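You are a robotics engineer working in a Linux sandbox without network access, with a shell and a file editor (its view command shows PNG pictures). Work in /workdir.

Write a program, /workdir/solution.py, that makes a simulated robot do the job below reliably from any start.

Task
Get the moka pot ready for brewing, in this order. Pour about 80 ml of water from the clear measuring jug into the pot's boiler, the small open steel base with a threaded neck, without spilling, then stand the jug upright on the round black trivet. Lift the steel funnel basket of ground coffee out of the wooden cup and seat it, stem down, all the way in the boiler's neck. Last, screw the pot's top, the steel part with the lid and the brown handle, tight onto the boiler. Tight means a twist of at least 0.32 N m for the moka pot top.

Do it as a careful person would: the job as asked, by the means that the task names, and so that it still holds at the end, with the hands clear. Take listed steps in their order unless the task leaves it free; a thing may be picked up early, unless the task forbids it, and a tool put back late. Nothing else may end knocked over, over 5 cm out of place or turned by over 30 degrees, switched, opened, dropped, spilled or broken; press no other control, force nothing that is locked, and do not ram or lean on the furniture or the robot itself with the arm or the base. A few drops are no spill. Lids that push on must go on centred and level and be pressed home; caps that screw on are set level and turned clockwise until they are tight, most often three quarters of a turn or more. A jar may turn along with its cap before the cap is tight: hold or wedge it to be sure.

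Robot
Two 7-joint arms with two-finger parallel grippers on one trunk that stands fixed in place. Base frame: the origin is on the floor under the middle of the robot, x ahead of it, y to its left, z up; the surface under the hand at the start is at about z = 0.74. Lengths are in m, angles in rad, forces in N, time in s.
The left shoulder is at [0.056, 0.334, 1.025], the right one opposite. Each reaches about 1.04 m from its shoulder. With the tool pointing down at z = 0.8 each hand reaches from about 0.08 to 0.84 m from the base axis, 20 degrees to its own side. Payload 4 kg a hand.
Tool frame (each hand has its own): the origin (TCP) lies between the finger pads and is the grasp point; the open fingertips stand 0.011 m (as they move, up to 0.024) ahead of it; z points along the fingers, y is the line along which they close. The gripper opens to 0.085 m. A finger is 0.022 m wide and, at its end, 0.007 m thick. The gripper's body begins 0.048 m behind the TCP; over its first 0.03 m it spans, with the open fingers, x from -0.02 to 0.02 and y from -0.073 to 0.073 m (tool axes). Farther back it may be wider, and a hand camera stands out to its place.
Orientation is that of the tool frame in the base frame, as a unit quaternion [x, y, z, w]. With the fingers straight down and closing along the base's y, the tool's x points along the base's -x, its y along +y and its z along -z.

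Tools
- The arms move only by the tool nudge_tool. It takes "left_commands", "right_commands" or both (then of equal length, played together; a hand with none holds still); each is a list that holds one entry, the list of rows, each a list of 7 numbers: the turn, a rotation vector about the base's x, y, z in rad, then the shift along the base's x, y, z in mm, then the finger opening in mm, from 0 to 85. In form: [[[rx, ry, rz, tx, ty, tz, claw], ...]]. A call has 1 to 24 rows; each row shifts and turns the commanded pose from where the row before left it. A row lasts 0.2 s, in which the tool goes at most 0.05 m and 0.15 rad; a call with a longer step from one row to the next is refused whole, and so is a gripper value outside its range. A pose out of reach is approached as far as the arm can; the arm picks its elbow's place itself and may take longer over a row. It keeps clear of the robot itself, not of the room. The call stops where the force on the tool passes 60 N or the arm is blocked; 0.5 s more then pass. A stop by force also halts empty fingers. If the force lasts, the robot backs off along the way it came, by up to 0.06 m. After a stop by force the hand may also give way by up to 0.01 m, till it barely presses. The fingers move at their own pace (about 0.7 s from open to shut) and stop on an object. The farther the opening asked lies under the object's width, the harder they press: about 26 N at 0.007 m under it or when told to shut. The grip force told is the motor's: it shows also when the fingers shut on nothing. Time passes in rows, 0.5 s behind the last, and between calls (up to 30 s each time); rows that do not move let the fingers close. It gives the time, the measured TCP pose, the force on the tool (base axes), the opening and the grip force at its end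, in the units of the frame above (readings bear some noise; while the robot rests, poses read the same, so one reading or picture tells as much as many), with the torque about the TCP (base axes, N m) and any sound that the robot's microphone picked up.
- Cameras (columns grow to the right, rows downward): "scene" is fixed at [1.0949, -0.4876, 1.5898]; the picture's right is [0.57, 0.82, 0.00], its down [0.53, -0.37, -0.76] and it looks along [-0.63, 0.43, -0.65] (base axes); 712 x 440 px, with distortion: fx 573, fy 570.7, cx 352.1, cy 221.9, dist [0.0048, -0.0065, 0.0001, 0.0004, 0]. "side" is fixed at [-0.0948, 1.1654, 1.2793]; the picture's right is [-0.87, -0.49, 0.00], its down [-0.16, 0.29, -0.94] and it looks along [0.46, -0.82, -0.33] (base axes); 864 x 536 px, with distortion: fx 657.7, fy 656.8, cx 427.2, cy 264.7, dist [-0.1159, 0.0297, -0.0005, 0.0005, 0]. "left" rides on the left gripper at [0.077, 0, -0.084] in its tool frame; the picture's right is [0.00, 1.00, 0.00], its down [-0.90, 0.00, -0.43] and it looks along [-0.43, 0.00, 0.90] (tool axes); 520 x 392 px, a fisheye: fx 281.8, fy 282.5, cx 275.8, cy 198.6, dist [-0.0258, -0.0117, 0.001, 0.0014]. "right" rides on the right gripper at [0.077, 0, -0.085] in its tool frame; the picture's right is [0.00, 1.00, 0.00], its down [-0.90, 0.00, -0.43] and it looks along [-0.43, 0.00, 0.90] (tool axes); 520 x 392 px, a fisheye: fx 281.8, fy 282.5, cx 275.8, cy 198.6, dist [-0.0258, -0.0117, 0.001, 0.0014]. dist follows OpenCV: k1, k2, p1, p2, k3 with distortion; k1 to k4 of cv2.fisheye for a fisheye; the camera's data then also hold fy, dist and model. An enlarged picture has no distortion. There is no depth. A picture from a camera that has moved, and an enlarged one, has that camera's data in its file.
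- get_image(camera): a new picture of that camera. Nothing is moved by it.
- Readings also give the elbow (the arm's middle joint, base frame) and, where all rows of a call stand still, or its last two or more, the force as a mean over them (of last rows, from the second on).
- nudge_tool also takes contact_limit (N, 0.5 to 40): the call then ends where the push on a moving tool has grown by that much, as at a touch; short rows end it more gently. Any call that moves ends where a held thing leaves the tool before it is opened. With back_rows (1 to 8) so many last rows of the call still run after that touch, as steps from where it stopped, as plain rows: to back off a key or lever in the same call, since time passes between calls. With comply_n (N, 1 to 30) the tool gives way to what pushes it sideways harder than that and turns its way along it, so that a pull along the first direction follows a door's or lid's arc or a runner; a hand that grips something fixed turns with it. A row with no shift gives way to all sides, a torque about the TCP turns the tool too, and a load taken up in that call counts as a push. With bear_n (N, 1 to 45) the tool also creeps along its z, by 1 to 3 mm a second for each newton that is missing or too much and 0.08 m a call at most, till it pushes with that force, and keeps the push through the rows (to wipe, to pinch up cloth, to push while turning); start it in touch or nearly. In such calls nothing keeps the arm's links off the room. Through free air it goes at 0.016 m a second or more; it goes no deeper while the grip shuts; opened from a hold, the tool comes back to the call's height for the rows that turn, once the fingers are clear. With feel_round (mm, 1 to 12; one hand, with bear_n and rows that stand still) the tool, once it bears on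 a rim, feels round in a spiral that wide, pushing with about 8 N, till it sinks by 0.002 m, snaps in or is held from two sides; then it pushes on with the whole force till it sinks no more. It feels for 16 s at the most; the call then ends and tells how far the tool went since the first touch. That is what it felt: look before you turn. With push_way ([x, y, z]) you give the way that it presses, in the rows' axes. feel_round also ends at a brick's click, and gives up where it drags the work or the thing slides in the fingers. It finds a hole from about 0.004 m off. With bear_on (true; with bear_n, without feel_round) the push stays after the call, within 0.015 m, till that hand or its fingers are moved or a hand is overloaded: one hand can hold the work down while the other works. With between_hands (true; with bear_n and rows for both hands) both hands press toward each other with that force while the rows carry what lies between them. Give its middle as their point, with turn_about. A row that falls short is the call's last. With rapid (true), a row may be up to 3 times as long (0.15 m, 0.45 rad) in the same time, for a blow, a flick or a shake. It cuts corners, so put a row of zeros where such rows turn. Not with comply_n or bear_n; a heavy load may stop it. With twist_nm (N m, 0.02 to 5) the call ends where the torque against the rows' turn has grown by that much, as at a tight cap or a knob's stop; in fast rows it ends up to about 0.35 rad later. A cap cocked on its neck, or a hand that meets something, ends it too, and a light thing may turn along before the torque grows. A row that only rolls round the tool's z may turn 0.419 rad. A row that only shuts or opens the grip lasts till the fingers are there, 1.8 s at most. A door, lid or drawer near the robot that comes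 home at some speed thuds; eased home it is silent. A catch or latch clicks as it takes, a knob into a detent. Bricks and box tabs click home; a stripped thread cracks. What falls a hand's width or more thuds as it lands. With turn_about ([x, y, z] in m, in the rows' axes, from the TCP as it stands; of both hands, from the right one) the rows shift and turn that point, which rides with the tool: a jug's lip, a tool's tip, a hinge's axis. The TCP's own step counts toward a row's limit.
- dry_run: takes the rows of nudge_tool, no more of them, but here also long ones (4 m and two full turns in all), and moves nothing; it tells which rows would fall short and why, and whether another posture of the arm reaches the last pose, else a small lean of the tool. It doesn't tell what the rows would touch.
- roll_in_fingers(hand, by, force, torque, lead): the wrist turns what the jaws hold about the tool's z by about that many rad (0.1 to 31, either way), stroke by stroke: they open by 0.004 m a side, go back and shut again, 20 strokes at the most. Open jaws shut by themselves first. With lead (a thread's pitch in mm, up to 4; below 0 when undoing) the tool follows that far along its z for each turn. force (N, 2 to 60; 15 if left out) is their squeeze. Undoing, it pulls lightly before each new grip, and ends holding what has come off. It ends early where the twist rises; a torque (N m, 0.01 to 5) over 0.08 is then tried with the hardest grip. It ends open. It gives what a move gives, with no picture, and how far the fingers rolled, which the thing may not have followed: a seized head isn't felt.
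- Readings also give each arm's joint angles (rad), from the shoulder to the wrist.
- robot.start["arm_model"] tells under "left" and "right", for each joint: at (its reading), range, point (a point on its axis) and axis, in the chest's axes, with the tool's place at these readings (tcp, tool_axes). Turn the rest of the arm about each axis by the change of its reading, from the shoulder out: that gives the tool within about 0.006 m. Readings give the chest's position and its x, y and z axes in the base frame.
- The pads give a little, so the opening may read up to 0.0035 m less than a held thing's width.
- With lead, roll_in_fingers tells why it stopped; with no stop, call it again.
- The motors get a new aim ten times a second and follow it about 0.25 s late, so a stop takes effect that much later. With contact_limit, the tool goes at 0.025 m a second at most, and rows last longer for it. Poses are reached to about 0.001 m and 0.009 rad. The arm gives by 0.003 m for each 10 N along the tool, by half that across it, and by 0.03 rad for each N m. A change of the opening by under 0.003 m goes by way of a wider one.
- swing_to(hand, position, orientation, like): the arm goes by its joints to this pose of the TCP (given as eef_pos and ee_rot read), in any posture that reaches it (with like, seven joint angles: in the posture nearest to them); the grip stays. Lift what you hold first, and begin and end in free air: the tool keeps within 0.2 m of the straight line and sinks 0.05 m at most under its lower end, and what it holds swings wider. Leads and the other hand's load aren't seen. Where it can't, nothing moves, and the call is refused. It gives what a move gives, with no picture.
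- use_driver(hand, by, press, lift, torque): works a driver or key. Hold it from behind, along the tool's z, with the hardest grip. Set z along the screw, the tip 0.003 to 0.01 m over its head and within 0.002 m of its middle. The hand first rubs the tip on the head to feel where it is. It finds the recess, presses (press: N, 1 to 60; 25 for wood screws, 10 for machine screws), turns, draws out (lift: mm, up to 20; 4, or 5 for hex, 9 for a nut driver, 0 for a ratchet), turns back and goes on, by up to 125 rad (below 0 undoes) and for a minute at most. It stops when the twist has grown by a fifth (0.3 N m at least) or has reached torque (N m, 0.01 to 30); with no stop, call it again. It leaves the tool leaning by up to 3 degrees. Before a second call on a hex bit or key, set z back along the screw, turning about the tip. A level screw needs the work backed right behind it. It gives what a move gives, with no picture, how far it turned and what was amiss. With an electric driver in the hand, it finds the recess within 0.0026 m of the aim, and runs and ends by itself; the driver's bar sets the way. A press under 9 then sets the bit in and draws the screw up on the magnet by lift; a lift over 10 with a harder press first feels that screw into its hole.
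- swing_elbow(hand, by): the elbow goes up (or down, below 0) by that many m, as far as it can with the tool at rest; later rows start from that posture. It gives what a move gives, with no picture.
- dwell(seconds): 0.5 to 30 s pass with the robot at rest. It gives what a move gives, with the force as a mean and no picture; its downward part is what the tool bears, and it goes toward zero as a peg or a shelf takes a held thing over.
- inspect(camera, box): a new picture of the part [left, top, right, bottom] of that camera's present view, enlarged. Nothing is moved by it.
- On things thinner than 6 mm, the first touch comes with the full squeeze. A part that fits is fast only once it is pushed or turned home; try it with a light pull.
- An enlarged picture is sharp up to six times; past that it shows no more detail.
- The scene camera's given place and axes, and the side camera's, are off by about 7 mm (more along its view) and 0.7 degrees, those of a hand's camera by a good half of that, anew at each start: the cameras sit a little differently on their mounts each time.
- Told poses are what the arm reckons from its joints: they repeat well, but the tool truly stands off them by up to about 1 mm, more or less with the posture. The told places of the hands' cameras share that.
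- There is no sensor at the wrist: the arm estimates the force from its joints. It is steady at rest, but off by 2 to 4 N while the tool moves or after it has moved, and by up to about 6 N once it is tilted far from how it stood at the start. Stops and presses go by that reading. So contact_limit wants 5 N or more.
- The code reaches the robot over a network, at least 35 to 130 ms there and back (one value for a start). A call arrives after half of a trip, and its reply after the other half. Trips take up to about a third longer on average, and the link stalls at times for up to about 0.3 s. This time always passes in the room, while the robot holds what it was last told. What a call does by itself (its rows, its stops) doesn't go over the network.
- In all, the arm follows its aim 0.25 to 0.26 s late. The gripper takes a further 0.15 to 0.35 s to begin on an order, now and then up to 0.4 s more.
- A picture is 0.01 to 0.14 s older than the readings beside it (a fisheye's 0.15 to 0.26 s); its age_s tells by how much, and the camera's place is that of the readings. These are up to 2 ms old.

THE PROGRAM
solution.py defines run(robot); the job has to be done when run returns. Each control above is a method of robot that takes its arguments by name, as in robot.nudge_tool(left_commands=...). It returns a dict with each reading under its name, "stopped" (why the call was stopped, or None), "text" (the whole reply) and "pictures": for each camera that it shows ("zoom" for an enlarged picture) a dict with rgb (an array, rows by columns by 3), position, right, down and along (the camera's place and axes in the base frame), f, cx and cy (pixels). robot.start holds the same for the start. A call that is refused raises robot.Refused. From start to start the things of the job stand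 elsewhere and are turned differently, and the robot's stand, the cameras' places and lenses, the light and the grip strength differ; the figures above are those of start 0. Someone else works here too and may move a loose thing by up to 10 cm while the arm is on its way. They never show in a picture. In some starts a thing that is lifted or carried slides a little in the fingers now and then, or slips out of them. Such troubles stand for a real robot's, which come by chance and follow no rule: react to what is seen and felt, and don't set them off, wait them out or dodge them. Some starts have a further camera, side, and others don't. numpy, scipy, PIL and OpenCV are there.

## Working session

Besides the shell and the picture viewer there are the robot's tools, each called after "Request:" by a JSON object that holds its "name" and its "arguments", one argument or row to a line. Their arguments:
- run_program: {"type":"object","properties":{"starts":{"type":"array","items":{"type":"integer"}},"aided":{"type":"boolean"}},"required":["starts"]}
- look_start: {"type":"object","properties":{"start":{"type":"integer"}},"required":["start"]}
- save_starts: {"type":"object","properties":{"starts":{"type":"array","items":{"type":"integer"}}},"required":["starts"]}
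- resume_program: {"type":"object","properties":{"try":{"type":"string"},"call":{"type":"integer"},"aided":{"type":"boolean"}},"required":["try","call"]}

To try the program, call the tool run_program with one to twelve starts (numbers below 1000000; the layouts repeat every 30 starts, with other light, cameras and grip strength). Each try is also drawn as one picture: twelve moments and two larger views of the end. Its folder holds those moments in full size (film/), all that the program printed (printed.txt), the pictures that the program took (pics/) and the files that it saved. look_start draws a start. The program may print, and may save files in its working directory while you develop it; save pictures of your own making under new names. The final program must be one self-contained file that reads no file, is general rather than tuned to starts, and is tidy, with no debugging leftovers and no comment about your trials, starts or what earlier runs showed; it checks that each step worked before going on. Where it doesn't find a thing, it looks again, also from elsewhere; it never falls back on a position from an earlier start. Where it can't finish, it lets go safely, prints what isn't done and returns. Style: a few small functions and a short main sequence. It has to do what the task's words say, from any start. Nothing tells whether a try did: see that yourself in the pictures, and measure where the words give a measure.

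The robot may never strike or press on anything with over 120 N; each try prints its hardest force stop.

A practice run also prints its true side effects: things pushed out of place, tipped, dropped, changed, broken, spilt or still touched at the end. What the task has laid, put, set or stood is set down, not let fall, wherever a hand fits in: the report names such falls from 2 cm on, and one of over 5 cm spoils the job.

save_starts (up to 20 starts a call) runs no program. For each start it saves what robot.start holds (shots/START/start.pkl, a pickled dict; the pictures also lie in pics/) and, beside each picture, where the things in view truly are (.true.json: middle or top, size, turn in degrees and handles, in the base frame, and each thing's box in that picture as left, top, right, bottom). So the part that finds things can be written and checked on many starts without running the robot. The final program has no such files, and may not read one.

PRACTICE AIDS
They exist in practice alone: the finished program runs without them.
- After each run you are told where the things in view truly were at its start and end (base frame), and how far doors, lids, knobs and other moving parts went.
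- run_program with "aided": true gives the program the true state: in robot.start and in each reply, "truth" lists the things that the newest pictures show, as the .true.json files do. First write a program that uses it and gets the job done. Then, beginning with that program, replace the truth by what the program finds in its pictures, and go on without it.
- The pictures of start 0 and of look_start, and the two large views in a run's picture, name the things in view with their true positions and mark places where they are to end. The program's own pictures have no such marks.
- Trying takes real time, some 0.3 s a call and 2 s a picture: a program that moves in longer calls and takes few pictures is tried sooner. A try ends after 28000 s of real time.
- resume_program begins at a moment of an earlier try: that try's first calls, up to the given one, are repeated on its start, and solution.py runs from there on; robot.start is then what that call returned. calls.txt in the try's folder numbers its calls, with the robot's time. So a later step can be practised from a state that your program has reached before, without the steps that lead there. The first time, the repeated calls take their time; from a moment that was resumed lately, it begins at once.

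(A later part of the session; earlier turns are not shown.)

```bash
cd /workdir; ls; wc -l src/*; cat build.sh; cat src/a_geometry.py
```

```text
__pycache__
build.sh
dev
pics
runs
shots
solution.py
src
src_v1
start0
   70 src/a_geometry.py
  210 src/b_vision.py
  187 src/c_arm.py
  146 src/d_find.py
   43 src/e1.py
   41 src/e2.py
  221 src/e_jug.py
  298 src/f_pot.py
   67 src/x_dev.py
 1283 total
#!/bin/sh
cd /workdir; cat src/a_geometry.py src/b_vision.py src/c_arm.py src/d_find.py src/e_jug.py src/f_pot.py > solution.py
[ "$1" = final ] || cat src/x_dev.py >> solution.py
python -m pyflakes solution.py 2>/dev/null; python -m py_compile solution.py
import math
from collections import namedtuple

import cv2
import numpy as np
from scipy.optimize import least_squares
from scipy.spatial.transform import Rotation

UP = np.array([0.0, 0.0, 1.0])
deg = math.radians
norm = np.linalg.norm


class Setback(Exception):
    """A step did not work out."""


# ---------------------------------------------------------------- geometry

def spin(vector):
    return Rotation.from_rotvec(vector).as_matrix()


def wrap(angle):
    return (angle + math.pi) % math.tau - math.pi


def heading(azimuth):
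    return np.array([math.cos(azimuth), math.sin(azimuth), 0.0])


def bearing(vector):
    return math.atan2(vector[1], vector[0])


def at_height(point, z):
    return np.array([point[0], point[1], z])


def tipped(azimuth, tilt=0.0):
    """Axes of an upright thing that faces the azimuth and is tipped forward."""
    return spin(UP * azimuth) @ spin([0, tilt, 0])


def pointing(azimuth, lean=0.0):
    """Tool axes: camera side toward the azimuth, fingers leaning that way from straight down."""
    return tipped(azimuth, -lean) @ np.diag([1.0, -1.0, -1.0])


class Pose:
    """A place and axes; `@` carries points or another pose out of its frame."""

    def __init__(self, p=(0, 0, 0), R=np.eye(3)):
        self.p, self.R = np.array(p, float), np.array(R, float)

    def __matmul__(self, other):
        if isinstance(other, Pose):
            return Pose(self @ other.p, self.R @ other.R)
        return np.asarray(other, float) @ self.R.T + self.p

    def __add__(self, shift):
        return Pose(self.p + shift, self.R)

    def inverse(self):
        return Pose(-self.p @ self.R, self.R.T)

    @staticmethod
    def putting(own_point, place, R):
        """The pose with axes R that has its own point at the place."""
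        return Pose(place - R @ np.asarray(own_point, float), R)
```

```bash
cd /workdir; cat src/b_vision.py
```

```text
# ---------------------------------------------------------------- pictures

EYE = np.array([0.077, 0.0, -0.0845])       # a hand camera's place and line of sight, tool frame
GAZE = np.array([-0.4307, 0.0, 0.9025])
DROOP = math.atan2(-GAZE[0], GAZE[2])


class View:
    """A hand camera's picture as brightness and warmth (red against blue), read at points in space."""

    def __init__(self, picture, tool, mount=Pose()):
        axes = np.array([picture["right"], picture["down"], picture["along"]]).T
        self.picture, self.tool = picture, tool
        self.told = tool.inverse() @ Pose(picture["position"], Rotation.from_matrix(axes).as_matrix())
        self.pose = tool @ self.told @ mount
        rgb = picture["rgb"].astype(np.float32) + 6
        self.layers = np.dstack([np.log(rgb.mean(2)), (rgb[..., 0] - rgb[..., 2]) / rgb.sum(2)])

    def pixels(self, points):
        lens = self.picture
        x, y, z = np.moveaxis((self.pose.inverse() @ points).astype(np.float32), -1, 0)
        if lens.get("model") == "fisheye":
            off = np.hypot(x, y) + 1e-9
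            angle = np.arctan2(off, z)
            scale = angle * np.polyval([*lens["dist"][::-1], 1], angle ** 2) / off
        else:
            scale = 1 / np.maximum(z, 1e-3)
        return lens["cx"] + lens["f"] * x * scale, lens["cy"] + lens.get("fy", lens["f"]) * y * scale

    def reader(self, near, grain):
        """A function from points to (brightness, warmth), smoothed to the grain; NaN outside."""
        layers = cv2.GaussianBlur(self.layers, (0, 0),
                                  max(0.3, 0.4 * grain * self.picture["f"] / norm(near - self.pose.p)))

        def read(points):
            u, v = (np.atleast_2d(a).astype(np.float32) for a in self.pixels(points))
            return np.moveaxis(cv2.remap(layers, u, v, cv2.INTER_LINEAR, borderValue=(np.nan, np.nan)), -1, 0)
        return read


def ring(radius, z=0.0, count=32):
    angles = np.linspace(-math.pi, math.pi, count, endpoint=False)
    radii = radius(angles) if callable(radius) else radius
    return np.stack([radii * np.cos(angles), radii * np.sin(angles), np.full(count, z)], -1)


def sure(lead, scale):
    """How clearly, from -1 to 1, the leads of each candidate are above zero."""
    return np.nan_to_num(np.tanh(lead / scale)).mean(-1)


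def rate(views, match, base, offsets, grain, pivot=(0, 0, 0)):
    """How well the pictures match a thing at each offset (shift, turn about the pivot) from base."""
    scores = np.zeros(len(offsets))
    for view in views:
        read = view.reader(base.p, grain)
        for first in range(0, len(offsets), 4000):
            part = offsets[first:first + 4000]
            turns = (base.R @ spin(part[:, 3:])).transpose(0, 2, 1)
            places = (base @ (part[:, :3] + pivot))[:, None]
            scores[first:first + 4000] += match(lambda points: read((points - pivot) @ turns + places), grain)
    return scores / len(views)


def lattice(counts, steps):
    axes = [np.arange(-count, count + 1) * step for count, step in zip(counts, steps)]
    return np.stack(np.meshgrid(*axes, indexing="ij"), -1).reshape(-1, 6)


def fit(views, match, base, spans, grain=0.002, lever=0.05, pivot=(0, 0, 0)):
    """The best matching pose about the spans (x, y, z, then turns) round base, and its score."""
    spans, best, pivot = np.array(spans, float), np.zeros(6), np.array(pivot, float)
    units = np.array([1, 1, 1, 1 / lever, 1 / lever, 1 / lever])
    counts, step = np.ceil(spans / (grain * units)), grain
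    for _ in range(12):
        offsets = best + lattice(counts, step * units)
        scores = rate(views, match, base, offsets, max(step, 0.0006), pivot)
        moved, best = np.abs((offsets[scores.argmax()] - best) / units).max(), offsets[scores.argmax()]
        if moved < (counts.max() - 0.5) * step:
            step /= 2
        if step < 0.0001:
            break
        counts = (spans > 0) * 2
    return base @ Pose.putting(pivot, best[:3] + pivot, spin(best[3:])), scores.max()


def true_mount(views, necks):
    """How a camera sits off its told pose, from where it saw the boiler's neck in several views."""
    rays = [view.pose.inverse() @ neck for view, neck in zip(views, necks)]

    def misfit(guess):
        mount, neck = Pose(guess[:3], spin(guess[3:6])), [*guess[6:], TABLE + BOILER_HEIGHT]
        misses = [np.cross((view.tool @ view.told @ mount).inverse() @ neck, ray / norm(ray))
                  for view, ray in zip(views, rays)]
        return np.r_[np.ravel(misses) / 0.0005, guess[:3] / 0.003, guess[3:6] / 0.006]
    result = least_squares(misfit, np.r_[np.zeros(6), necks[0][:2]], x_scale=0.001)
    return Pose(result.x[:3], spin(result.x[3:6])), np.abs(result.fun[:-6]).max() * 0.0005


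# ---------------------------------------------------------------- the things and how they look
# Each match takes `see` (points in the thing's frame -> brightness, warmth) and the grain in metres.

TABLE = 0.74
NECK_RADIUS, BOILER_HEIGHT = 0.026, 0.063
TRIVET_RADIUS, TRIVET_HEIGHT = 0.072, 0.014
LID_RADIUS, LID_HEIGHT = 0.0408, 0.092
FLANGE_RADII = (0.0244, 0.0274)
JUG_HEIGHT = 0.145
WATER_RADIUS = 0.034


def match_neck(see, grain):
    """The boiler's bright rim round its darker inside; origin in the middle of the rim."""
    return sure(see(ring(NECK_RADIUS + grain))[0] - see(ring(NECK_RADIUS - grain))[0], 0.9)


def match_boiler(see, grain):
    inside, shoulder = see(ring(0.014, 0, 12)), see(ring(0.032, -0.016, 12))
    table = see(ring(0.06, -BOILER_HEIGHT, 12))
    return (3 * match_neck(see, grain) + sure(table[1] - inside[1], 0.06)
            + sure(shoulder[0] - inside[0], 0.5) + sure(table[0] - inside[0] + 0.2, 0.3)) / 6


def match_trivet(see, grain):
    """A colourless slatted disc on the wood; origin in the middle of its top."""
    edge, table = (see(ring(TRIVET_RADIUS + side * (grain + 0.001), -0.003)) for side in (-1, 1))
    slats = see(ring(0.045))
    return np.minimum(sure(table[1] - edge[1] + 0.1 * (table[0] - edge[0]), 0.08),
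                      0.6 + 0.4 * sure(0.1 - slats[1], 0.04))


def match_lid(see, grain):
    """A round steel lid; origin in the middle of its edge."""
    inner, outer = see(ring(LID_RADIUS - grain)), see(ring(LID_RADIUS + grain))
    return sure(np.abs(inner[0] - outer[0]) + 3 * (outer[1] - inner[1]), 0.6)


def match_top(see, grain):
    knob, steel = see(ring(0.004, 0.024, 16)), see(ring(0.029, 0.003, 16))
    return (2 * match_lid(see, grain) + sure(knob[1] - steel[1], 0.08) + sure(0.07 - steel[1], 0.04)) / 4


def match_held_top(see, grain):
    """The lid and its dark knob as the camera of the hand that holds it sees them, x toward that camera."""
    inner, outer = (see(ring(0.0092 + side * grain, 0, 16) @ tipped(0, deg(56)).T + 0.0225 * UP) for side in (-1, 1))
    return (2 * match_lid(see, grain) + sure(outer[0] - inner[0], 0.4)) / 3


def match_top_handle(see, grain):
    """The top's steel arm and brown handle along its x, the spout opposite."""
    def stands_out(points, aside):
        points = np.array(points)
        return see(points), (see(points + [0, aside, 0]) + see(points - [0, aside, 0])) / 2
    arm, beside_arm = stands_out([[x, 0, -0.001] for x in (0.044, 0.047, 0.05, 0.053)], 0.009)
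    grip, beside_grip = stands_out([[x, 0, -0.004] for x in (0.06, 0.063, 0.066, 0.069)], 0.013)
    spout, beside_spout = stands_out([[x, 0, -0.003] for x in (-0.043, -0.045)], 0.02)
    return (sure(beside_arm[1] - arm[1], 0.1) + sure(0.07 - arm[1], 0.04) + sure(grip[1] - 0.07, 0.04)
            + sure(grip[1] - beside_grip[1], 0.1) + sure(beside_spout[0] - spout[0], 0.5)) / 5


def match_jar(see, grain):
    """A jar's plain bright lid; origin in the middle of its top."""
    inner, outer, middle = see(ring(0.042 - grain)), see(ring(0.046 + grain)), see(ring(0.02))
    return np.minimum(sure(inner[0] - outer[0], 0.3), sure(0.05 - middle[1], 0.03))


def match_funnel(see, grain):
    """A steel flange round brown grounds; origin in the middle of the flange."""
    low, high = FLANGE_RADII
    inset = min(grain, (high - low) / 2)
    within, inner, outer, beyond = (see(ring(r, 0, 40)) for r in (low - grain, low + inset, high - inset, high + grain))
    grounds = see(ring(0.014, 0, 40))
    edges = (2 * sure(inner[0] - within[0], 0.7) + sure(np.abs(outer[0] - beyond[0]), 0.5)) / 3
    return np.minimum(edges, sure(grounds[1] - inner[1] - 0.08, 0.05))


def jug_rim(grow, spout, rise):
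    """The rim's line, grown outward and, for a slanting view from behind, upward at the front."""
    points = ring(lambda a: 0.0592 + grow + spout * np.exp(-np.abs(a / 0.27) ** 1.5), JUG_HEIGHT - 0.001, 64)
    return points + rise * grow * ring(1.0, 0, 64)[:, :1] * UP


def match_rim(see, grain, spout=0.0125, rise=0.0):
    """The jug's rim, a dark and colourless line; origin under the jug's axis, x toward the spout."""
    wide = 0.0012 + 1.5 * grain
    line, inner, outer = (np.tensordot([1, 3], see(jug_rim(grow, spout, rise)), 1) for grow in (0, -wide, wide))
    return sure(np.minimum(inner, outer) - line, 0.3)


def match_rim_from_behind(see, grain):
    return match_rim(see, grain, rise=1.0)


def match_jug(see, grain):
    water, table = see(ring(0.044, 0.033, 16)), see(ring(0.064, 0.033, 16))
    return (2 * match_rim(see, grain, 0) + sure(table[1] - water[1], 0.08)) / 3


def water_level(view, neck):
    """The water's height over the table, from its far edge against the boiler's dark wall; 0 where none shows."""
    eye, heights = view.pose.p, np.arange(0.004, 0.046, 0.00025)
    arc = ring(WATER_RADIUS, 0, 160)[50:111] @ tipped(bearing(neck - eye)).T
    edges = at_height(neck, TABLE) + arc + heights[:, None, None] * UP
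    in_mouth = eye + (edges - eye) * (neck[2] - eye[2]) / (edges[..., 2:] - eye[2])
    hidden = norm(in_mouth - neck, axis=-1) > NECK_RADIUS - 0.0015
    profile = np.ma.median(np.ma.array(view.reader(neck, 0.0006)(edges)[0], mask=hidden), axis=1).filled(np.nan)
    steps = np.nan_to_num(np.correlate(profile, np.repeat([0.1, 0, -0.1], [10, 1, 10]), "valid"))
    return heights[steps.argmax() + 10] if steps.max() > 0.3 and steps.argmax() > 2 else 0.0
```

```bash
cd /workdir; cat src/c_arm.py
```

```text
# ---------------------------------------------------------------- arms

UPPER_ARM, FOREARM, HAND = 0.421, 0.314, 0.31
WRIST_BEND, WRIST_ROLL, WRIST_SPAN = 2.04, 3.05, (0.26, 0.725)
CRUISE = 1.02
PINCH_WIDTHS = {"jug": 0.0216, "funnel": 2 * FLANGE_RADII[1], "top": 2 * LID_RADIUS}
HAND_BALLS = np.array([                      # x, y, z, radius in the tool frame
    [0, -0.04, 0.005, 0.015], [0, 0.04, 0.005, 0.015], [0, -0.045, -0.04, 0.025], [0, 0.045, -0.04, 0.025],
    [-0.01, 0, -0.1, 0.05], [0.08, 0, -0.1, 0.025], [0, 0, -0.2, 0.05], [0, 0, -0.31, 0.06]])
TRUNK = [[0, 0, 2, 0.06], [0.06, 0.33, 1.2, 0.08], [0.06, -0.33, 1.2, 0.08]]      # x, y, top, radius


class Arm:
    def __init__(self, robot, side):
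        self.robot, self.side = robot, side
        self.sign = 1 if side == "right" else -1
        self.shoulder = np.array([0.056, -0.334 * self.sign, 1.025])
        self.opening, self.mount = 85.0, Pose()
        self.holding, self.held = None, Pose()       # the name of what it holds, and that thing's pose in the tool
        self.read(robot.start)
        self.lens = View(robot.start["pictures"][side], self.pose)

    def read(self, reply):
        def get(name):
            return np.array(reply[f"{self.side}_{name}"], float)
        self.pose = Pose(get("eef_pos"), Rotation.from_quat(get("ee_rot")).as_matrix())
        self.force, self.torque, self.elbow = get("wrist_force"), get("ft_torque"), get("elbow")
        self.width, self.roll = float(get("grip_width")), self.sign * get("joint angles")[6]

    def call(self, tool, **arguments):
        reply = getattr(self.robot, tool)(**arguments)
        if self.side + "_eef_pos" in reply:
            self.read(reply)
        return reply

    def send(self, rows, **limits):
        """Play rows of turn and shift; returns why they were stopped, or None."""
        for first in range(0, len(rows), 24):
            part = [[*map(float, row), self.opening] for row in rows[first:first + 24]]
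            stopped = self.call("nudge_tool", **{self.side + "_commands": [part]}, **limits)["stopped"]
            if stopped:
                return stopped

    def move(self, *poses, step=0.04, turn=0.13, **limits):
        """Go through the poses and settle; returns why the move was stopped, or None."""
        rows, last = [], self.pose
        for pose in poses:
            shift, rotation = pose.p - last.p, Rotation.from_matrix(pose.R @ last.R.T).as_rotvec()
            count = max(1, math.ceil(max(norm(shift) / step, norm(rotation) / turn)))
            rows += [np.r_[rotation, shift * 1000] / count] * count
            last = pose
        return self.send(rows + [np.zeros(6)], **limits)

    def go(self, *poses, **pace):
        """A move that has to arrive."""
        stopped = self.move(*poses, **pace)
        if not stopped and apart(self.pose, poses[-1]) > 0.003:
            stopped = self.move(poses[-1], **pace)
        if stopped or apart(self.pose, poses[-1]) > 0.01:
            raise Setback(f"the {self.side} hand did not get where it should ({stopped or 'out of reach'})")

    def fly(self, goal, floor=CRUISE, **pace):
        """Rise to the floor height as far as the reach allows, cross over, and come down to the goal."""
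        def raised(pose):
            higher = [pose + UP * lift for lift in np.arange(floor - pose.p[2], 0, -0.01)]
            return next((high for high in higher if self.strain(high) < max(0.95, self.strain(pose))), pose)
        start, end = raised(self.pose), raised(goal)
        (lean0, twist0), (lean1, twist1) = lean_and_twist(start), lean_and_twist(end)
        facing = self.plane(start) + self.roll
        twist0, twist1 = facing + wrap(twist0 - facing), self.plane(end) + wrap(twist1 - self.plane(end))
        between = [Pose(start.p + (end.p - start.p) * u,
                        spin(lean0 + (lean1 - lean0) * u) @ pointing(twist0 + (twist1 - twist0) * u))
                   for u in np.linspace(0, 1, 7)]
        self.go(*between, goal, **pace)
        self.raise_elbow()

    def raise_elbow(self):
        sunk = self.high_elbow(self.pose)[2] - self.elbow[2]
        if sunk > 0.02:
            self.call("swing_elbow", hand=self.side, by=float(sunk))

    def rest(self):
        """Go out of the way, to where the camera overlooks this side of the table."""
        self.fly(Pose([0.36, -0.6 * self.sign, 1.18], pointing(deg(20) * self.sign, deg(22))), floor=1.15)

    def grip(self, millimetres):
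        self.opening = float(millimetres)
        self.send([np.zeros(6)])

    def shut_on(self, name, pose):
        self.grip(0)
        self.holding, self.held = name, self.pose.inverse() @ pose
        self.held.p[1] = 0
        self.check_grip()

    def check_grip(self):
        if abs(self.width - PINCH_WIDTHS[self.holding]) > 0.006:
            name, self.holding = self.holding, None
            raise Setback(f"the {name} is not in the fingers")

    def let_go(self, opening, *retreat):
        self.grip(opening)
        self.holding = None
        self.move(*retreat, step=0.015)

    def load(self):
        """The pose of the held thing."""
        return self.pose @ self.held

    def placing(self, pose):
        """The tool pose that gives the held thing this pose."""
        return pose @ self.held.inverse()

    def look(self, target=None, size=None):
        """The hand camera's whole view, or an enlarged one of a ball round the target (None if out of sight)."""
        if target is None:
            return View(self.call("get_image", camera=self.side)["pictures"][self.side], self.pose, self.mount)
        own = self.pose.inverse() @ target
        u, v = self.lens.pixels(self.lens.tool @ own)
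        height, width = self.lens.layers.shape[:2]
        if not (0 < u < width and 0 < v < height):
            return None
        half = max(20, self.lens.picture["f"] * size / norm(own - EYE))
        box = np.clip([u - half, v - half, u + half, v + half], 0, [width - 1, height - 1] * 2)
        reply = self.call("inspect", camera=self.side, box=[int(edge) for edge in box])
        return View(reply["pictures"]["zoom"], self.pose, self.mount)

    def plane(self, pose):
        return bearing(wrist(pose) - self.shoulder)

    def roll_at(self, pose):
        """About how far the last joint stands from its middle at this pose, with the elbow up."""
        rough = wrap(lean_and_twist(pose)[1] - self.plane(pose))
        x, y, _ = (wrist(pose) - self.high_elbow(pose)) @ pose.R
        return rough + wrap(2 * (math.atan2(y, x) - rough)) / 2

    def high_elbow(self, pose):
        span = wrist(pose) - self.shoulder
        way = span / norm(span)
        rise = UP - way * way[2]
        along = (UPPER_ARM ** 2 - FOREARM ** 2 + span @ span) / (2 * norm(span))
        return self.shoulder + way * along + rise / norm(rise) * math.sqrt(max(0, UPPER_ARM ** 2 - along ** 2))

    def strain(self, pose):
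        """How near a tool pose comes to the arm's limits, with the elbow up: 1 is at them."""
        forearm, span = wrist(pose) - self.high_elbow(pose), norm(wrist(pose) - self.shoulder)
        bend = math.acos(np.clip(forearm @ pose.R[:, 2] / norm(forearm), -1, 1))
        return max(bend / WRIST_BEND, abs(self.roll_at(pose)) / WRIST_ROLL,
                   abs(2 * span - sum(WRIST_SPAN)) / (WRIST_SPAN[1] - WRIST_SPAN[0]))

    def burden(self, poses, pillars=()):
        """A cost of tool poses for nearing the arm's limits or bringing the hand near the pillars."""
        strain = max(map(self.strain, poses))
        return 0.2 * strain + (max(0, strain - 0.75) / 0.2) ** 2 + crowding(poses, HAND_BALLS, [*pillars, *TRUNK])


def wrist(pose):
    return pose.p - HAND * pose.R[:, 2]


def apart(one, other):
    """The distance of two poses, a radian counting as 0.2 m."""
    return max(norm(one.p - other.p), 0.2 * Rotation.from_matrix(one.R.T @ other.R).magnitude())


def lean_and_twist(pose):
    axis = np.cross(-UP, pose.R[:, 2])
    lean = axis / (norm(axis) + 1e-12) * math.atan2(norm(axis), -pose.R[2, 2])
    return lean, bearing(spin(-lean) @ pose.R[:, 0])


def crowding(poses, balls, pillars):
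    """A cost for balls (x, y, z, radius), carried by the poses, that come near pillars (x, y, top, radius)."""
    if not len(pillars):
        return 0.0
    pillars = np.array(pillars)
    offsets = np.array([pose @ balls[:, :3] for pose in poses])[:, :, None] - pillars[:, :3]
    beside = np.maximum(norm(offsets[..., :2], axis=-1) - pillars[:, 3], 0)
    gap = (np.hypot(beside, np.maximum(offsets[..., 2], 0)) - balls[:, 3:]).min()
    return (max(0, 0.03 - gap) / 0.015) ** 2


def viewpoint(target, distance, R, sight=GAZE):
    """The tool pose with axes R from which the camera has the target along the given line of sight."""
    return Pose.putting(EYE + distance * np.asarray(sight), target, R)
```

```bash
cd /workdir; cat src/d_find.py
```

```text
# ---------------------------------------------------------------- finding things

def settle_jug(view, pose):
    pose, _ = fit([view], match_rim, pose, [0, 0, 0, 0, 0, math.pi], lever=0.07)
    return fit([view], match_rim, pose, [0.002, 0.002, 0.002, 0, 0, 0.05], 0.001, 0.07)


def settle_top(view, pose):
    return fit([view], match_top_handle, pose, [0, 0, 0, 0, 0, math.pi])[0], rate(
        [view], match_top, pose, np.zeros((1, 6)), 0.001)[0]


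def settle_funnel(view, pose):
    return fit([view], match_funnel, pose, [0.002, 0.002, 0.002, 0.25, 0.25, 0], 0.001, 0.02)


# match, height of the thing's origin, radius of a picture of it, least score in a wide and in a near view, finer fit
Kind = namedtuple("Kind", "match height size hint enough settle", defaults=[None])
KINDS = {
    "jug": Kind(match_jug, TABLE, 0.1, 0.22, 0.36, settle_jug),
    "boiler": Kind(match_boiler, TABLE + BOILER_HEIGHT, 0.05, 0.3, 0.45),
    "trivet": Kind(match_trivet, TABLE + TRIVET_HEIGHT, 0.1, 0.42, 0.5),
    "funnel": Kind(match_funnel, TABLE + 0.087, 0.055, 0.18, 0.5, settle_funnel),
    "top": Kind(match_top, TABLE + LID_HEIGHT, 0.085, 0.39, 0.65, settle_top),
    "jar": Kind(match_jar, TABLE + 0.131, 0.07, 0.6, 0.55),
}
PILLARS = {                                  # x, y, top, radius in each thing's frame
    "jug": [[0, 0, JUG_HEIGHT, 0.061], [0.05, 0, JUG_HEIGHT, 0.023], [-0.085, 0, 0.14, 0.017]],
    "boiler": [[0, 0, 0, 0.04]], "funnel": [[0, 0, 0.008, 0.048]], "jar": [[0, 0, 0, 0.05]],
    "top": [[0, 0, 0.032, 0.045], [0.06, 0, 0, 0.02]], "trivet": [[0, 0, 0, TRIVET_RADIUS]],
}
STATIONS = [                                 # hand, camera's x and y, the fingers' lean
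    ("right", 0.33, -0.28, 22), ("left", 0.33, 0.26, 22), ("left", 0.62, 0.16, 32), ("right", 0.52, -0.2, 25),
    ("right", 0.3, -0.48, 15), ("left", 0.32, 0.46, 15), ("left", 0.4, 0.06, 15), ("right", 0.68, -0.05, 32)]


class Bench:
    """The two arms, and where the things were last seen."""

    def __init__(self, robot):
        self.robot, self.left, self.right = robot, Arm(robot, "left"), Arm(robot, "right")
        self.places, self.kinds, self.lost = {}, dict(KINDS), {"jug", "boiler", "trivet", "funnel", "top"}

    def pillars(self, *but):
        return [[*self.places[name] @ part[:3], part[3]] for name, parts in PILLARS.items()
                if name in self.places and name not in but for part in parts]

    def confirm(self, arm, name, place):
        """Fit the thing in an enlarged picture of the place; says whether it is there."""
        kind = self.kinds[name]
        view = arm.look(place + UP * JUG_HEIGHT * (name == "jug"), kind.size)
        if view is None:
            return False
        pose, score = fit([view], kind.match, Pose(place), [0.02, 0.02, 0, 0, 0, 0])
        if kind.settle:
            pose, score = kind.settle(view, pose)
        if score >= kind.enough and abs(pose.p[2] - place[2]) < 0.015:
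            self.places[name] = pose
            self.lost.discard(name)
            return True
        return False

    def scan(self, arm, view, name, middle, reach):
        """Try the likeliest spots of a wide view, within the reach (x, y) of the middle."""
        kind = self.kinds[name]
        offsets = lattice(np.r_[np.array(reach) / 0.004, np.zeros(4)].round(), [0.004] * 6)
        base = Pose(at_height(middle, kind.height))
        scores = rate([view], kind.match, base, offsets, 0.003)
        for _ in range(3):
            best = offsets[scores.argmax()]
            if scores.max() > kind.hint and self.confirm(arm, name, base @ best[:3]):
                return True
            scores[norm(offsets - best, axis=1) < 0.04] = -1
        return False

    def survey(self):
        """Look over the table with the free hands, from one station after another, till nothing is missing."""
        for side, x, y, lean in STATIONS:
            arm = getattr(self, side)
            if self.lost and not arm.holding:
                arm.fly(Pose.putting(EYE, [x, y, 1.3], pointing(0, deg(lean))), floor=1.15)
                view = arm.look()
                for name in sorted(self.lost):
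                    self.scan(arm, view, name, [x + 0.13, y], [0.24, 0.4])
        for arm in (self.left, self.right):
            if not arm.holding:
                arm.rest()
        if self.lost:
            raise Setback("could not find the " + " or the ".join(sorted(self.lost)))

    def refind(self, arm, name):
        """Find a thing where it was or near there, if need be from other spots; returns how far it has moved."""
        before, start = self.places[name], arm.pose
        last = at_height(before.p, self.kinds[name].height)
        if not (self.confirm(arm, name, last) or self.scan(arm, arm.look(), name, last, [0.14, 0.14])):
            high = start + 0.1 * UP
            for spot in sorted((high + 0.08 * heading(way * math.pi / 2) for way in range(4)), key=arm.strain)[:3]:
                arm.move(high, spot, step=0.02)
                found = self.scan(arm, arm.look(), name, last, [0.14, 0.14])
                if found:
                    break
            arm.move(high, step=0.02)
            if not found:
                self.lost.add(name)
                raise Setback(f"lost sight of the {name}")
        return norm(self.places[name].p - before.p)

    def close_in(self, arm, name, plan, **pace):
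        """Fly to the lookout that the plan gives for the thing's place, till the thing is seen to have stayed."""
        for _ in range(4):
            lookout = plan(self.places[name])
            arm.fly(lookout, **pace)
            if self.refind(arm, name) < 0.02:
                return self.places[name]
        raise Setback(f"the {name} keeps moving")

    def note(self, name, pose, looks_like=None):
        """Keep where a thing has been put, and what it looks like there."""
        self.places[name] = pose
        self.kinds[name] = (looks_like or self.kinds[name])._replace(height=pose.p[2])

    def true_up_camera(self, arm):
        """Find how the hand's camera really sits by looking at the boiler from all round."""
        views, necks = [], []
        for twist, distance, aside in ((-100, 0.27, 20), (-60, 0.42, 0), (0, 0.27, -20), (60, 0.42, -20),
                                       (100, 0.27, 20), (40, 0.3, 0)):
            neck = self.places["boiler"].p
            sight = spin([deg(aside), 0, 0]) @ spin([0, deg(8), 0]) @ GAZE
            facing = pointing(bearing(neck - arm.shoulder) + deg(twist), deg(20))
            leans = [deg(lean) * heading(deg(way)) for lean in (0, 12, 24) for way in range(0, 360, 45)]
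            arm.fly(min((viewpoint(neck, distance, spin(lean) @ facing, sight) for lean in leans),
                        key=lambda pose: arm.burden([pose], self.pillars())), floor=0.98)
            view = arm.look(neck, 0.05)
            pose, score = fit([view], match_neck, Pose(neck), [0.016, 0.016, 0.004, 0, 0, 0])
            if score > 0.4:
                views, necks = views + [view], necks + [pose.p]
            elif self.refind(arm, "boiler") > 0.02:
                raise Setback("the boiler has moved")
        mount, miss = true_mount(views, necks) if len(views) > 4 else (None, math.inf)
        if miss > 0.002:
            raise Setback(f"the {arm.side} camera's views of the boiler do not agree")
        arm.mount = mount
        self.refind(arm, "boiler")
        arm.rest()
```

```bash
cd /workdir; cat src/e_jug.py
```

```text
# ---------------------------------------------------------------- the jug

LIP, TOE = np.array([0.0725, 0, JUG_HEIGHT]), np.array([0.0525, 0, 0])
FROM_BEHIND = Pose([-0.096, 0, 0.108], pointing(0, deg(75)))        # the tool in the jug's frame
FROM_ABOVE = [Pose([-0.089, 0, 0.125], pointing(0, deg(-15))), Pose([-0.089, 0, 0.125], pointing(math.pi, deg(15)))]
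JUG_BALLS = np.array([[0, 0, 0.05, 0.058], [0, 0, 0.11, 0.061], [0.055, 0, 0.135, 0.02],
                      [-0.088, 0, 0.05, 0.014], [-0.088, 0, 0.125, 0.014]])
CARRY_TILT = deg(30)    # tipped forward, the jug's weight twists the pinch on its handle less
JUG_PACE = dict(floor=1.065, step=0.022, turn=0.07)
WANTED_ML, ML_PER_RADIAN, BOILER_FLOOR = 80.0, 1100.0, 0.003


def rocked(jug, tilt):
    """The upright jug, tipped forward over the front of its foot."""
    return Pose.putting(TOE, jug @ TOE, jug.R @ tipped(0, tilt))


def pick_burden(bench, jug):
    """The cost of taking the jug from behind, or of leaving it, where it stands so."""
    hand = [jug @ (FROM_BEHIND + [-0.06, 0, 0]), jug @ FROM_BEHIND, rocked(jug, CARRY_TILT) @ FROM_BEHIND]
    pillars, backward = bench.pillars("jug", "trivet"), max(0, -jug.R[:, 0] @ heading(deg(70)))
    return (bench.right.burden(hand, pillars) + crowding([jug, rocked(jug, CARRY_TILT)], JUG_BALLS, pillars)
            + 5 * backward)


def plan_turn(bench, jug):
    """The tool poses that slide the jug round by its handle till it can be taken from behind."""
    arm, pillars, facing, plans = bench.right, bench.pillars("jug"), bearing(jug.R[:, 0]), []
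    goals = [(azimuth, shift) for azimuth in np.radians(np.arange(20, 130, 10))
             for shift in [np.zeros(3)] + [0.05 * heading(way) for way in np.arange(8) * math.pi / 4]]
    costs = [pick_burden(bench, Pose(jug.p + shift, tipped(azimuth))) + 6 * norm(shift) for azimuth, shift in goals]
    for index in np.argsort(costs)[:12]:
        azimuth, shift = goals[index]
        short = wrap(azimuth - facing)
        for angle in (short, short - math.copysign(math.tau, short)):
            jugs = [Pose(jug.p + shift * min(1, 2 * u), tipped(facing + angle * u)) for u in np.linspace(0, 1, 17)]
            for hold in FROM_ABOVE:
                hand = [pose @ hold for pose in jugs]
                jump = np.abs(np.diff([arm.roll_at(pose) for pose in hand])).max()
                plans.append((costs[index] + arm.burden(hand, pillars) + 0.1 * abs(angle) + 100 * (jump > 1)
                              + crowding(jugs[2:], JUG_BALLS, pillars), hand))
    return min(plans, key=lambda plan: plan[0])[1]


def turn_jug(bench):
    arm = bench.right

    def lookout(jug):
        twist = lean_and_twist(plan_turn(bench, jug)[0])[1]
        return min((viewpoint(jug @ (JUG_HEIGHT * UP), 0.27, pointing(twist, deg(lean))) for lean in (5, 15, 25)),
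                   key=arm.strain)
    jug = bench.close_in(arm, "jug", lookout)
    hand = plan_turn(bench, jug)
    arm.fly(hand[0] + UP * 0.06, floor=0.97)
    arm.go(hand[0], step=0.005, contact_limit=12)
    arm.shut_on("jug", jug)
    arm.move(*hand, step=0.012, turn=0.1)
    bench.places["jug"] = Pose(at_height(arm.load().p, jug.p[2]), tipped(bearing(arm.load().R[:, 0])))
    arm.let_go(50, arm.pose + UP * 0.07)


def see_held_jug(arm, watcher=None):
    """Check how the jug lies in the fingers; a second camera in front of it makes that exact."""
    arm.check_grip()
    jug, pinch = arm.load(), arm.held.inverse().p
    views = [arm.look(jug @ (JUG_HEIGHT * UP), 0.09)]
    seen, score = fit(views, match_rim_from_behind, jug, [0.008, 0.002, 0.012, 0, 0.3, 0], 0.002, 0.15, pinch)
    if watcher:
        views.append(watcher.look(jug @ (JUG_HEIGHT * UP), 0.09))
        seen, score = fit(views, match_rim_from_behind, seen, [0.004, 0.002, 0.004, 0, 0.03, 0.04], 0.002, 0.15, pinch)
    if score < 0.2:
        raise Setback("cannot make out the jug in the hand")
    if max(norm(seen @ LIP - jug @ LIP), apart(seen, jug) / 2) > (0.002 if watcher else 0.007):
        arm.held = arm.pose.inverse() @ seen


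def take_jug(bench):
    arm = bench.right
    arm.opening = 50.0
    if pick_burden(bench, bench.places["jug"]) > 0.7:
        turn_jug(bench)
    jug = bench.close_in(arm, "jug", lambda jug: jug @ Pose([-0.1, 0, 0.24], pointing(0, deg(55))))
    if pick_burden(bench, jug) > 2:
        raise Setback("the jug's handle is out of reach")
    arm.go(jug @ (FROM_BEHIND + [-0.05, 0, 0.08]), jug @ (FROM_BEHIND + [-0.04, 0, 0]), step=0.025)
    arm.go(jug @ FROM_BEHIND, step=0.005, contact_limit=12)
    arm.shut_on("jug", arm.pose @ FROM_BEHIND.inverse())
    arm.go(*[arm.placing(rocked(jug, CARRY_TILT * u) + UP * 0.015 * u) for u in np.linspace(0, 1, 7)],
           step=0.01, turn=0.05)
    see_held_jug(arm)


def pouring(neck, azimuth, tilt):
    """The jug with its lip low over the boiler's mouth and its foot clear of the table."""
    R = tipped(azimuth, tilt)
    height = max(neck[2] + 0.012, TABLE + 0.02 + (R @ (LIP - TOE))[2])
    return Pose.putting(LIP, at_height(neck - 0.007 * heading(azimuth), height), R)


def plan_pour(bench):
    """Which way the spout is to face, and from where the left hand is to watch the boiler fill."""
    neck, pillars = bench.places["boiler"].p, bench.pillars("jug", "boiler")

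    def pour_cost(azimuth):
        jugs = [pouring(neck, azimuth, deg(tilt)) for tilt in (30, 50, 70)]
        return (bench.right.burden([jug @ FROM_BEHIND for jug in jugs], pillars) + crowding(jugs, JUG_BALLS, pillars)
                + (azimuth - deg(90)) ** 2)
    azimuth = min(np.radians(np.arange(40, 150, 5)), key=pour_cost)
    watches = [(turn, viewpoint(neck, distance, pointing(azimuth + math.pi + turn, deg(38) + DROOP)))
               for turn in np.radians(np.arange(-70, 71, 10)) for distance in (0.3, 0.38)]
    return azimuth, min(watches, key=lambda watch: bench.left.burden([watch[1]], pillars) + 0.3 * watch[0] ** 2)[1]


def bring_jug(bench):
    """Carry the jug up to the boiler, the left hand watching; returns the way that the spout faces."""
    left, right = bench.left, bench.right
    for _ in range(4):
        azimuth, watch = plan_pour(bench)
        left.fly(watch)
        near = pouring(bench.places["boiler"].p, azimuth, CARRY_TILT) + (0.03 * UP - 0.05 * heading(azimuth))
        right.fly(right.placing(near), **JUG_PACE)
        see_held_jug(right)
        if bench.refind(left, "boiler") < 0.015:
            return azimuth
        left.rest()
    raise Setback("the boiler keeps moving")


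def millilitres(arm, neck):
    """The water in the boiler, as the arm's camera sees it."""
    view = arm.look(neck, 0.045)
    seen, score = fit([view], match_neck, Pose(neck), [0.004, 0.004, 0, 0, 0, 0], 0.001)
    if score < 0.3 or norm(seen.p - neck) > 0.005:
        raise Setback("the boiler has moved")
    return max(0.0, water_level(view, seen.p) - BOILER_FLOOR) * math.pi * WATER_RADIUS ** 2 * 1e6


def trickle(bench, azimuth, water):
    """Tip the jug a little further whenever the flow ebbs, and back once the boiler nears the wanted level."""
    left, right, neck = bench.left, bench.right, bench.places["boiler"].p

    def tip(*tilts, step=0.012, turn=0.05):
        return right.move(*[right.placing(pouring(neck, azimuth, tilt)) for tilt in tilts], step=step, turn=turn)
    tilt, rise = deg(48), 0.0
    tip(*np.linspace(CARRY_TILT, tilt, 4))
    try:
        while water + np.clip(rise, 0, 8) < WANTED_ML - 4:
            if rise < 3:
                see_held_jug(right, left)
                tilt += np.clip(0.8 * (WANTED_ML - water) / ML_PER_RADIAN, deg(0.5), deg(1.5))
                if tilt > deg(72) or tip(tilt, step=0.005, turn=0.02):
                    raise Setback("the pour does not go as it should")
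            if water:
                right.call("dwell", seconds=0.5)
            before, water = water, millilitres(left, neck)
            rise = water - before
    finally:
        tip(*np.linspace(tilt - deg(6), CARRY_TILT, 5))


def pour_water(bench):
    if not bench.right.holding:
        take_jug(bench)
    azimuth, neck = bring_jug(bench), bench.places["boiler"].p
    water = millilitres(bench.left, neck)
    if water < WANTED_ML - 8:
        trickle(bench, azimuth, water)
        water = millilitres(bench.left, neck)
    if water < WANTED_ML - 8:
        raise Setback("the boiler holds too little water")
    print(f"The boiler holds about {water:.0f} ml of water" + (", which is too much." if water > WANTED_ML + 15 else "."))


def waiting(jug):
    """Where the carried jug waits, short of its place and out of the other camera's way."""
    return rocked(jug, CARRY_TILT) + (0.12 * UP - 0.1 * jug.R[:, 0])


def plan_stand(bench):
    """How the jug is to stand on the trivet: within the arm's reach, and clear of the work at the boiler."""
    trivet, neck = bench.places["trivet"].p, bench.places["boiler"].p
    jugs = [Pose(trivet + shift * heading(bearing(trivet - neck)), tipped(azimuth))
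            for azimuth in np.radians(np.arange(-20, 160, 5)) for shift in (0, 0.012)]
    return min(jugs, key=lambda jug: pick_burden(bench, jug) + bench.right.burden([waiting(jug) @ FROM_BEHIND])
               + 20 * norm(jug.p - trivet) + crowding([jug], JUG_BALLS, [[*neck[:2], 1.0, 0.08]]))


def set_jug_down(bench, jug):
    """Set the front of the foot down first, rock the jug upright, and leave it backward."""
    arm = bench.right
    arm.fly(arm.placing(rocked(jug, CARRY_TILT) + UP * 0.03), **JUG_PACE)
    see_held_jug(arm)
    arm.move(*[arm.placing(rocked(jug, CARRY_TILT * u) + UP * 0.004 * u) for u in np.linspace(1, 0, 7)],
             step=0.005, turn=0.04, contact_limit=20)
    if apart(arm.load(), jug) > 0.02:
        raise Setback("something is in the jug's way")
    bench.note("jug", jug)
    back = arm.pose + -0.05 * jug.R[:, 0]
    arm.let_go(50, back, back + UP * 0.08)


def stand_jug(bench):
    left, right = bench.left, bench.right
    left.rest()
    if not right.holding:
        take_jug(bench)
    bench.refind(left, "trivet")
    for _ in range(4):
        jug = plan_stand(bench)
        right.fly(right.placing(waiting(jug)), **JUG_PACE)
        see_held_jug(right)
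        if bench.refind(left, "trivet") < 0.01:
            break
    else:
        raise Setback("the trivet keeps moving")
    set_jug_down(bench, jug)
    right.go(jug @ Pose([-0.11, 0, 0.24], pointing(0, deg(58))))
    if bench.refind(right, "jug") > 0.025:
        raise Setback("the jug does not stand in the middle of the trivet")
```

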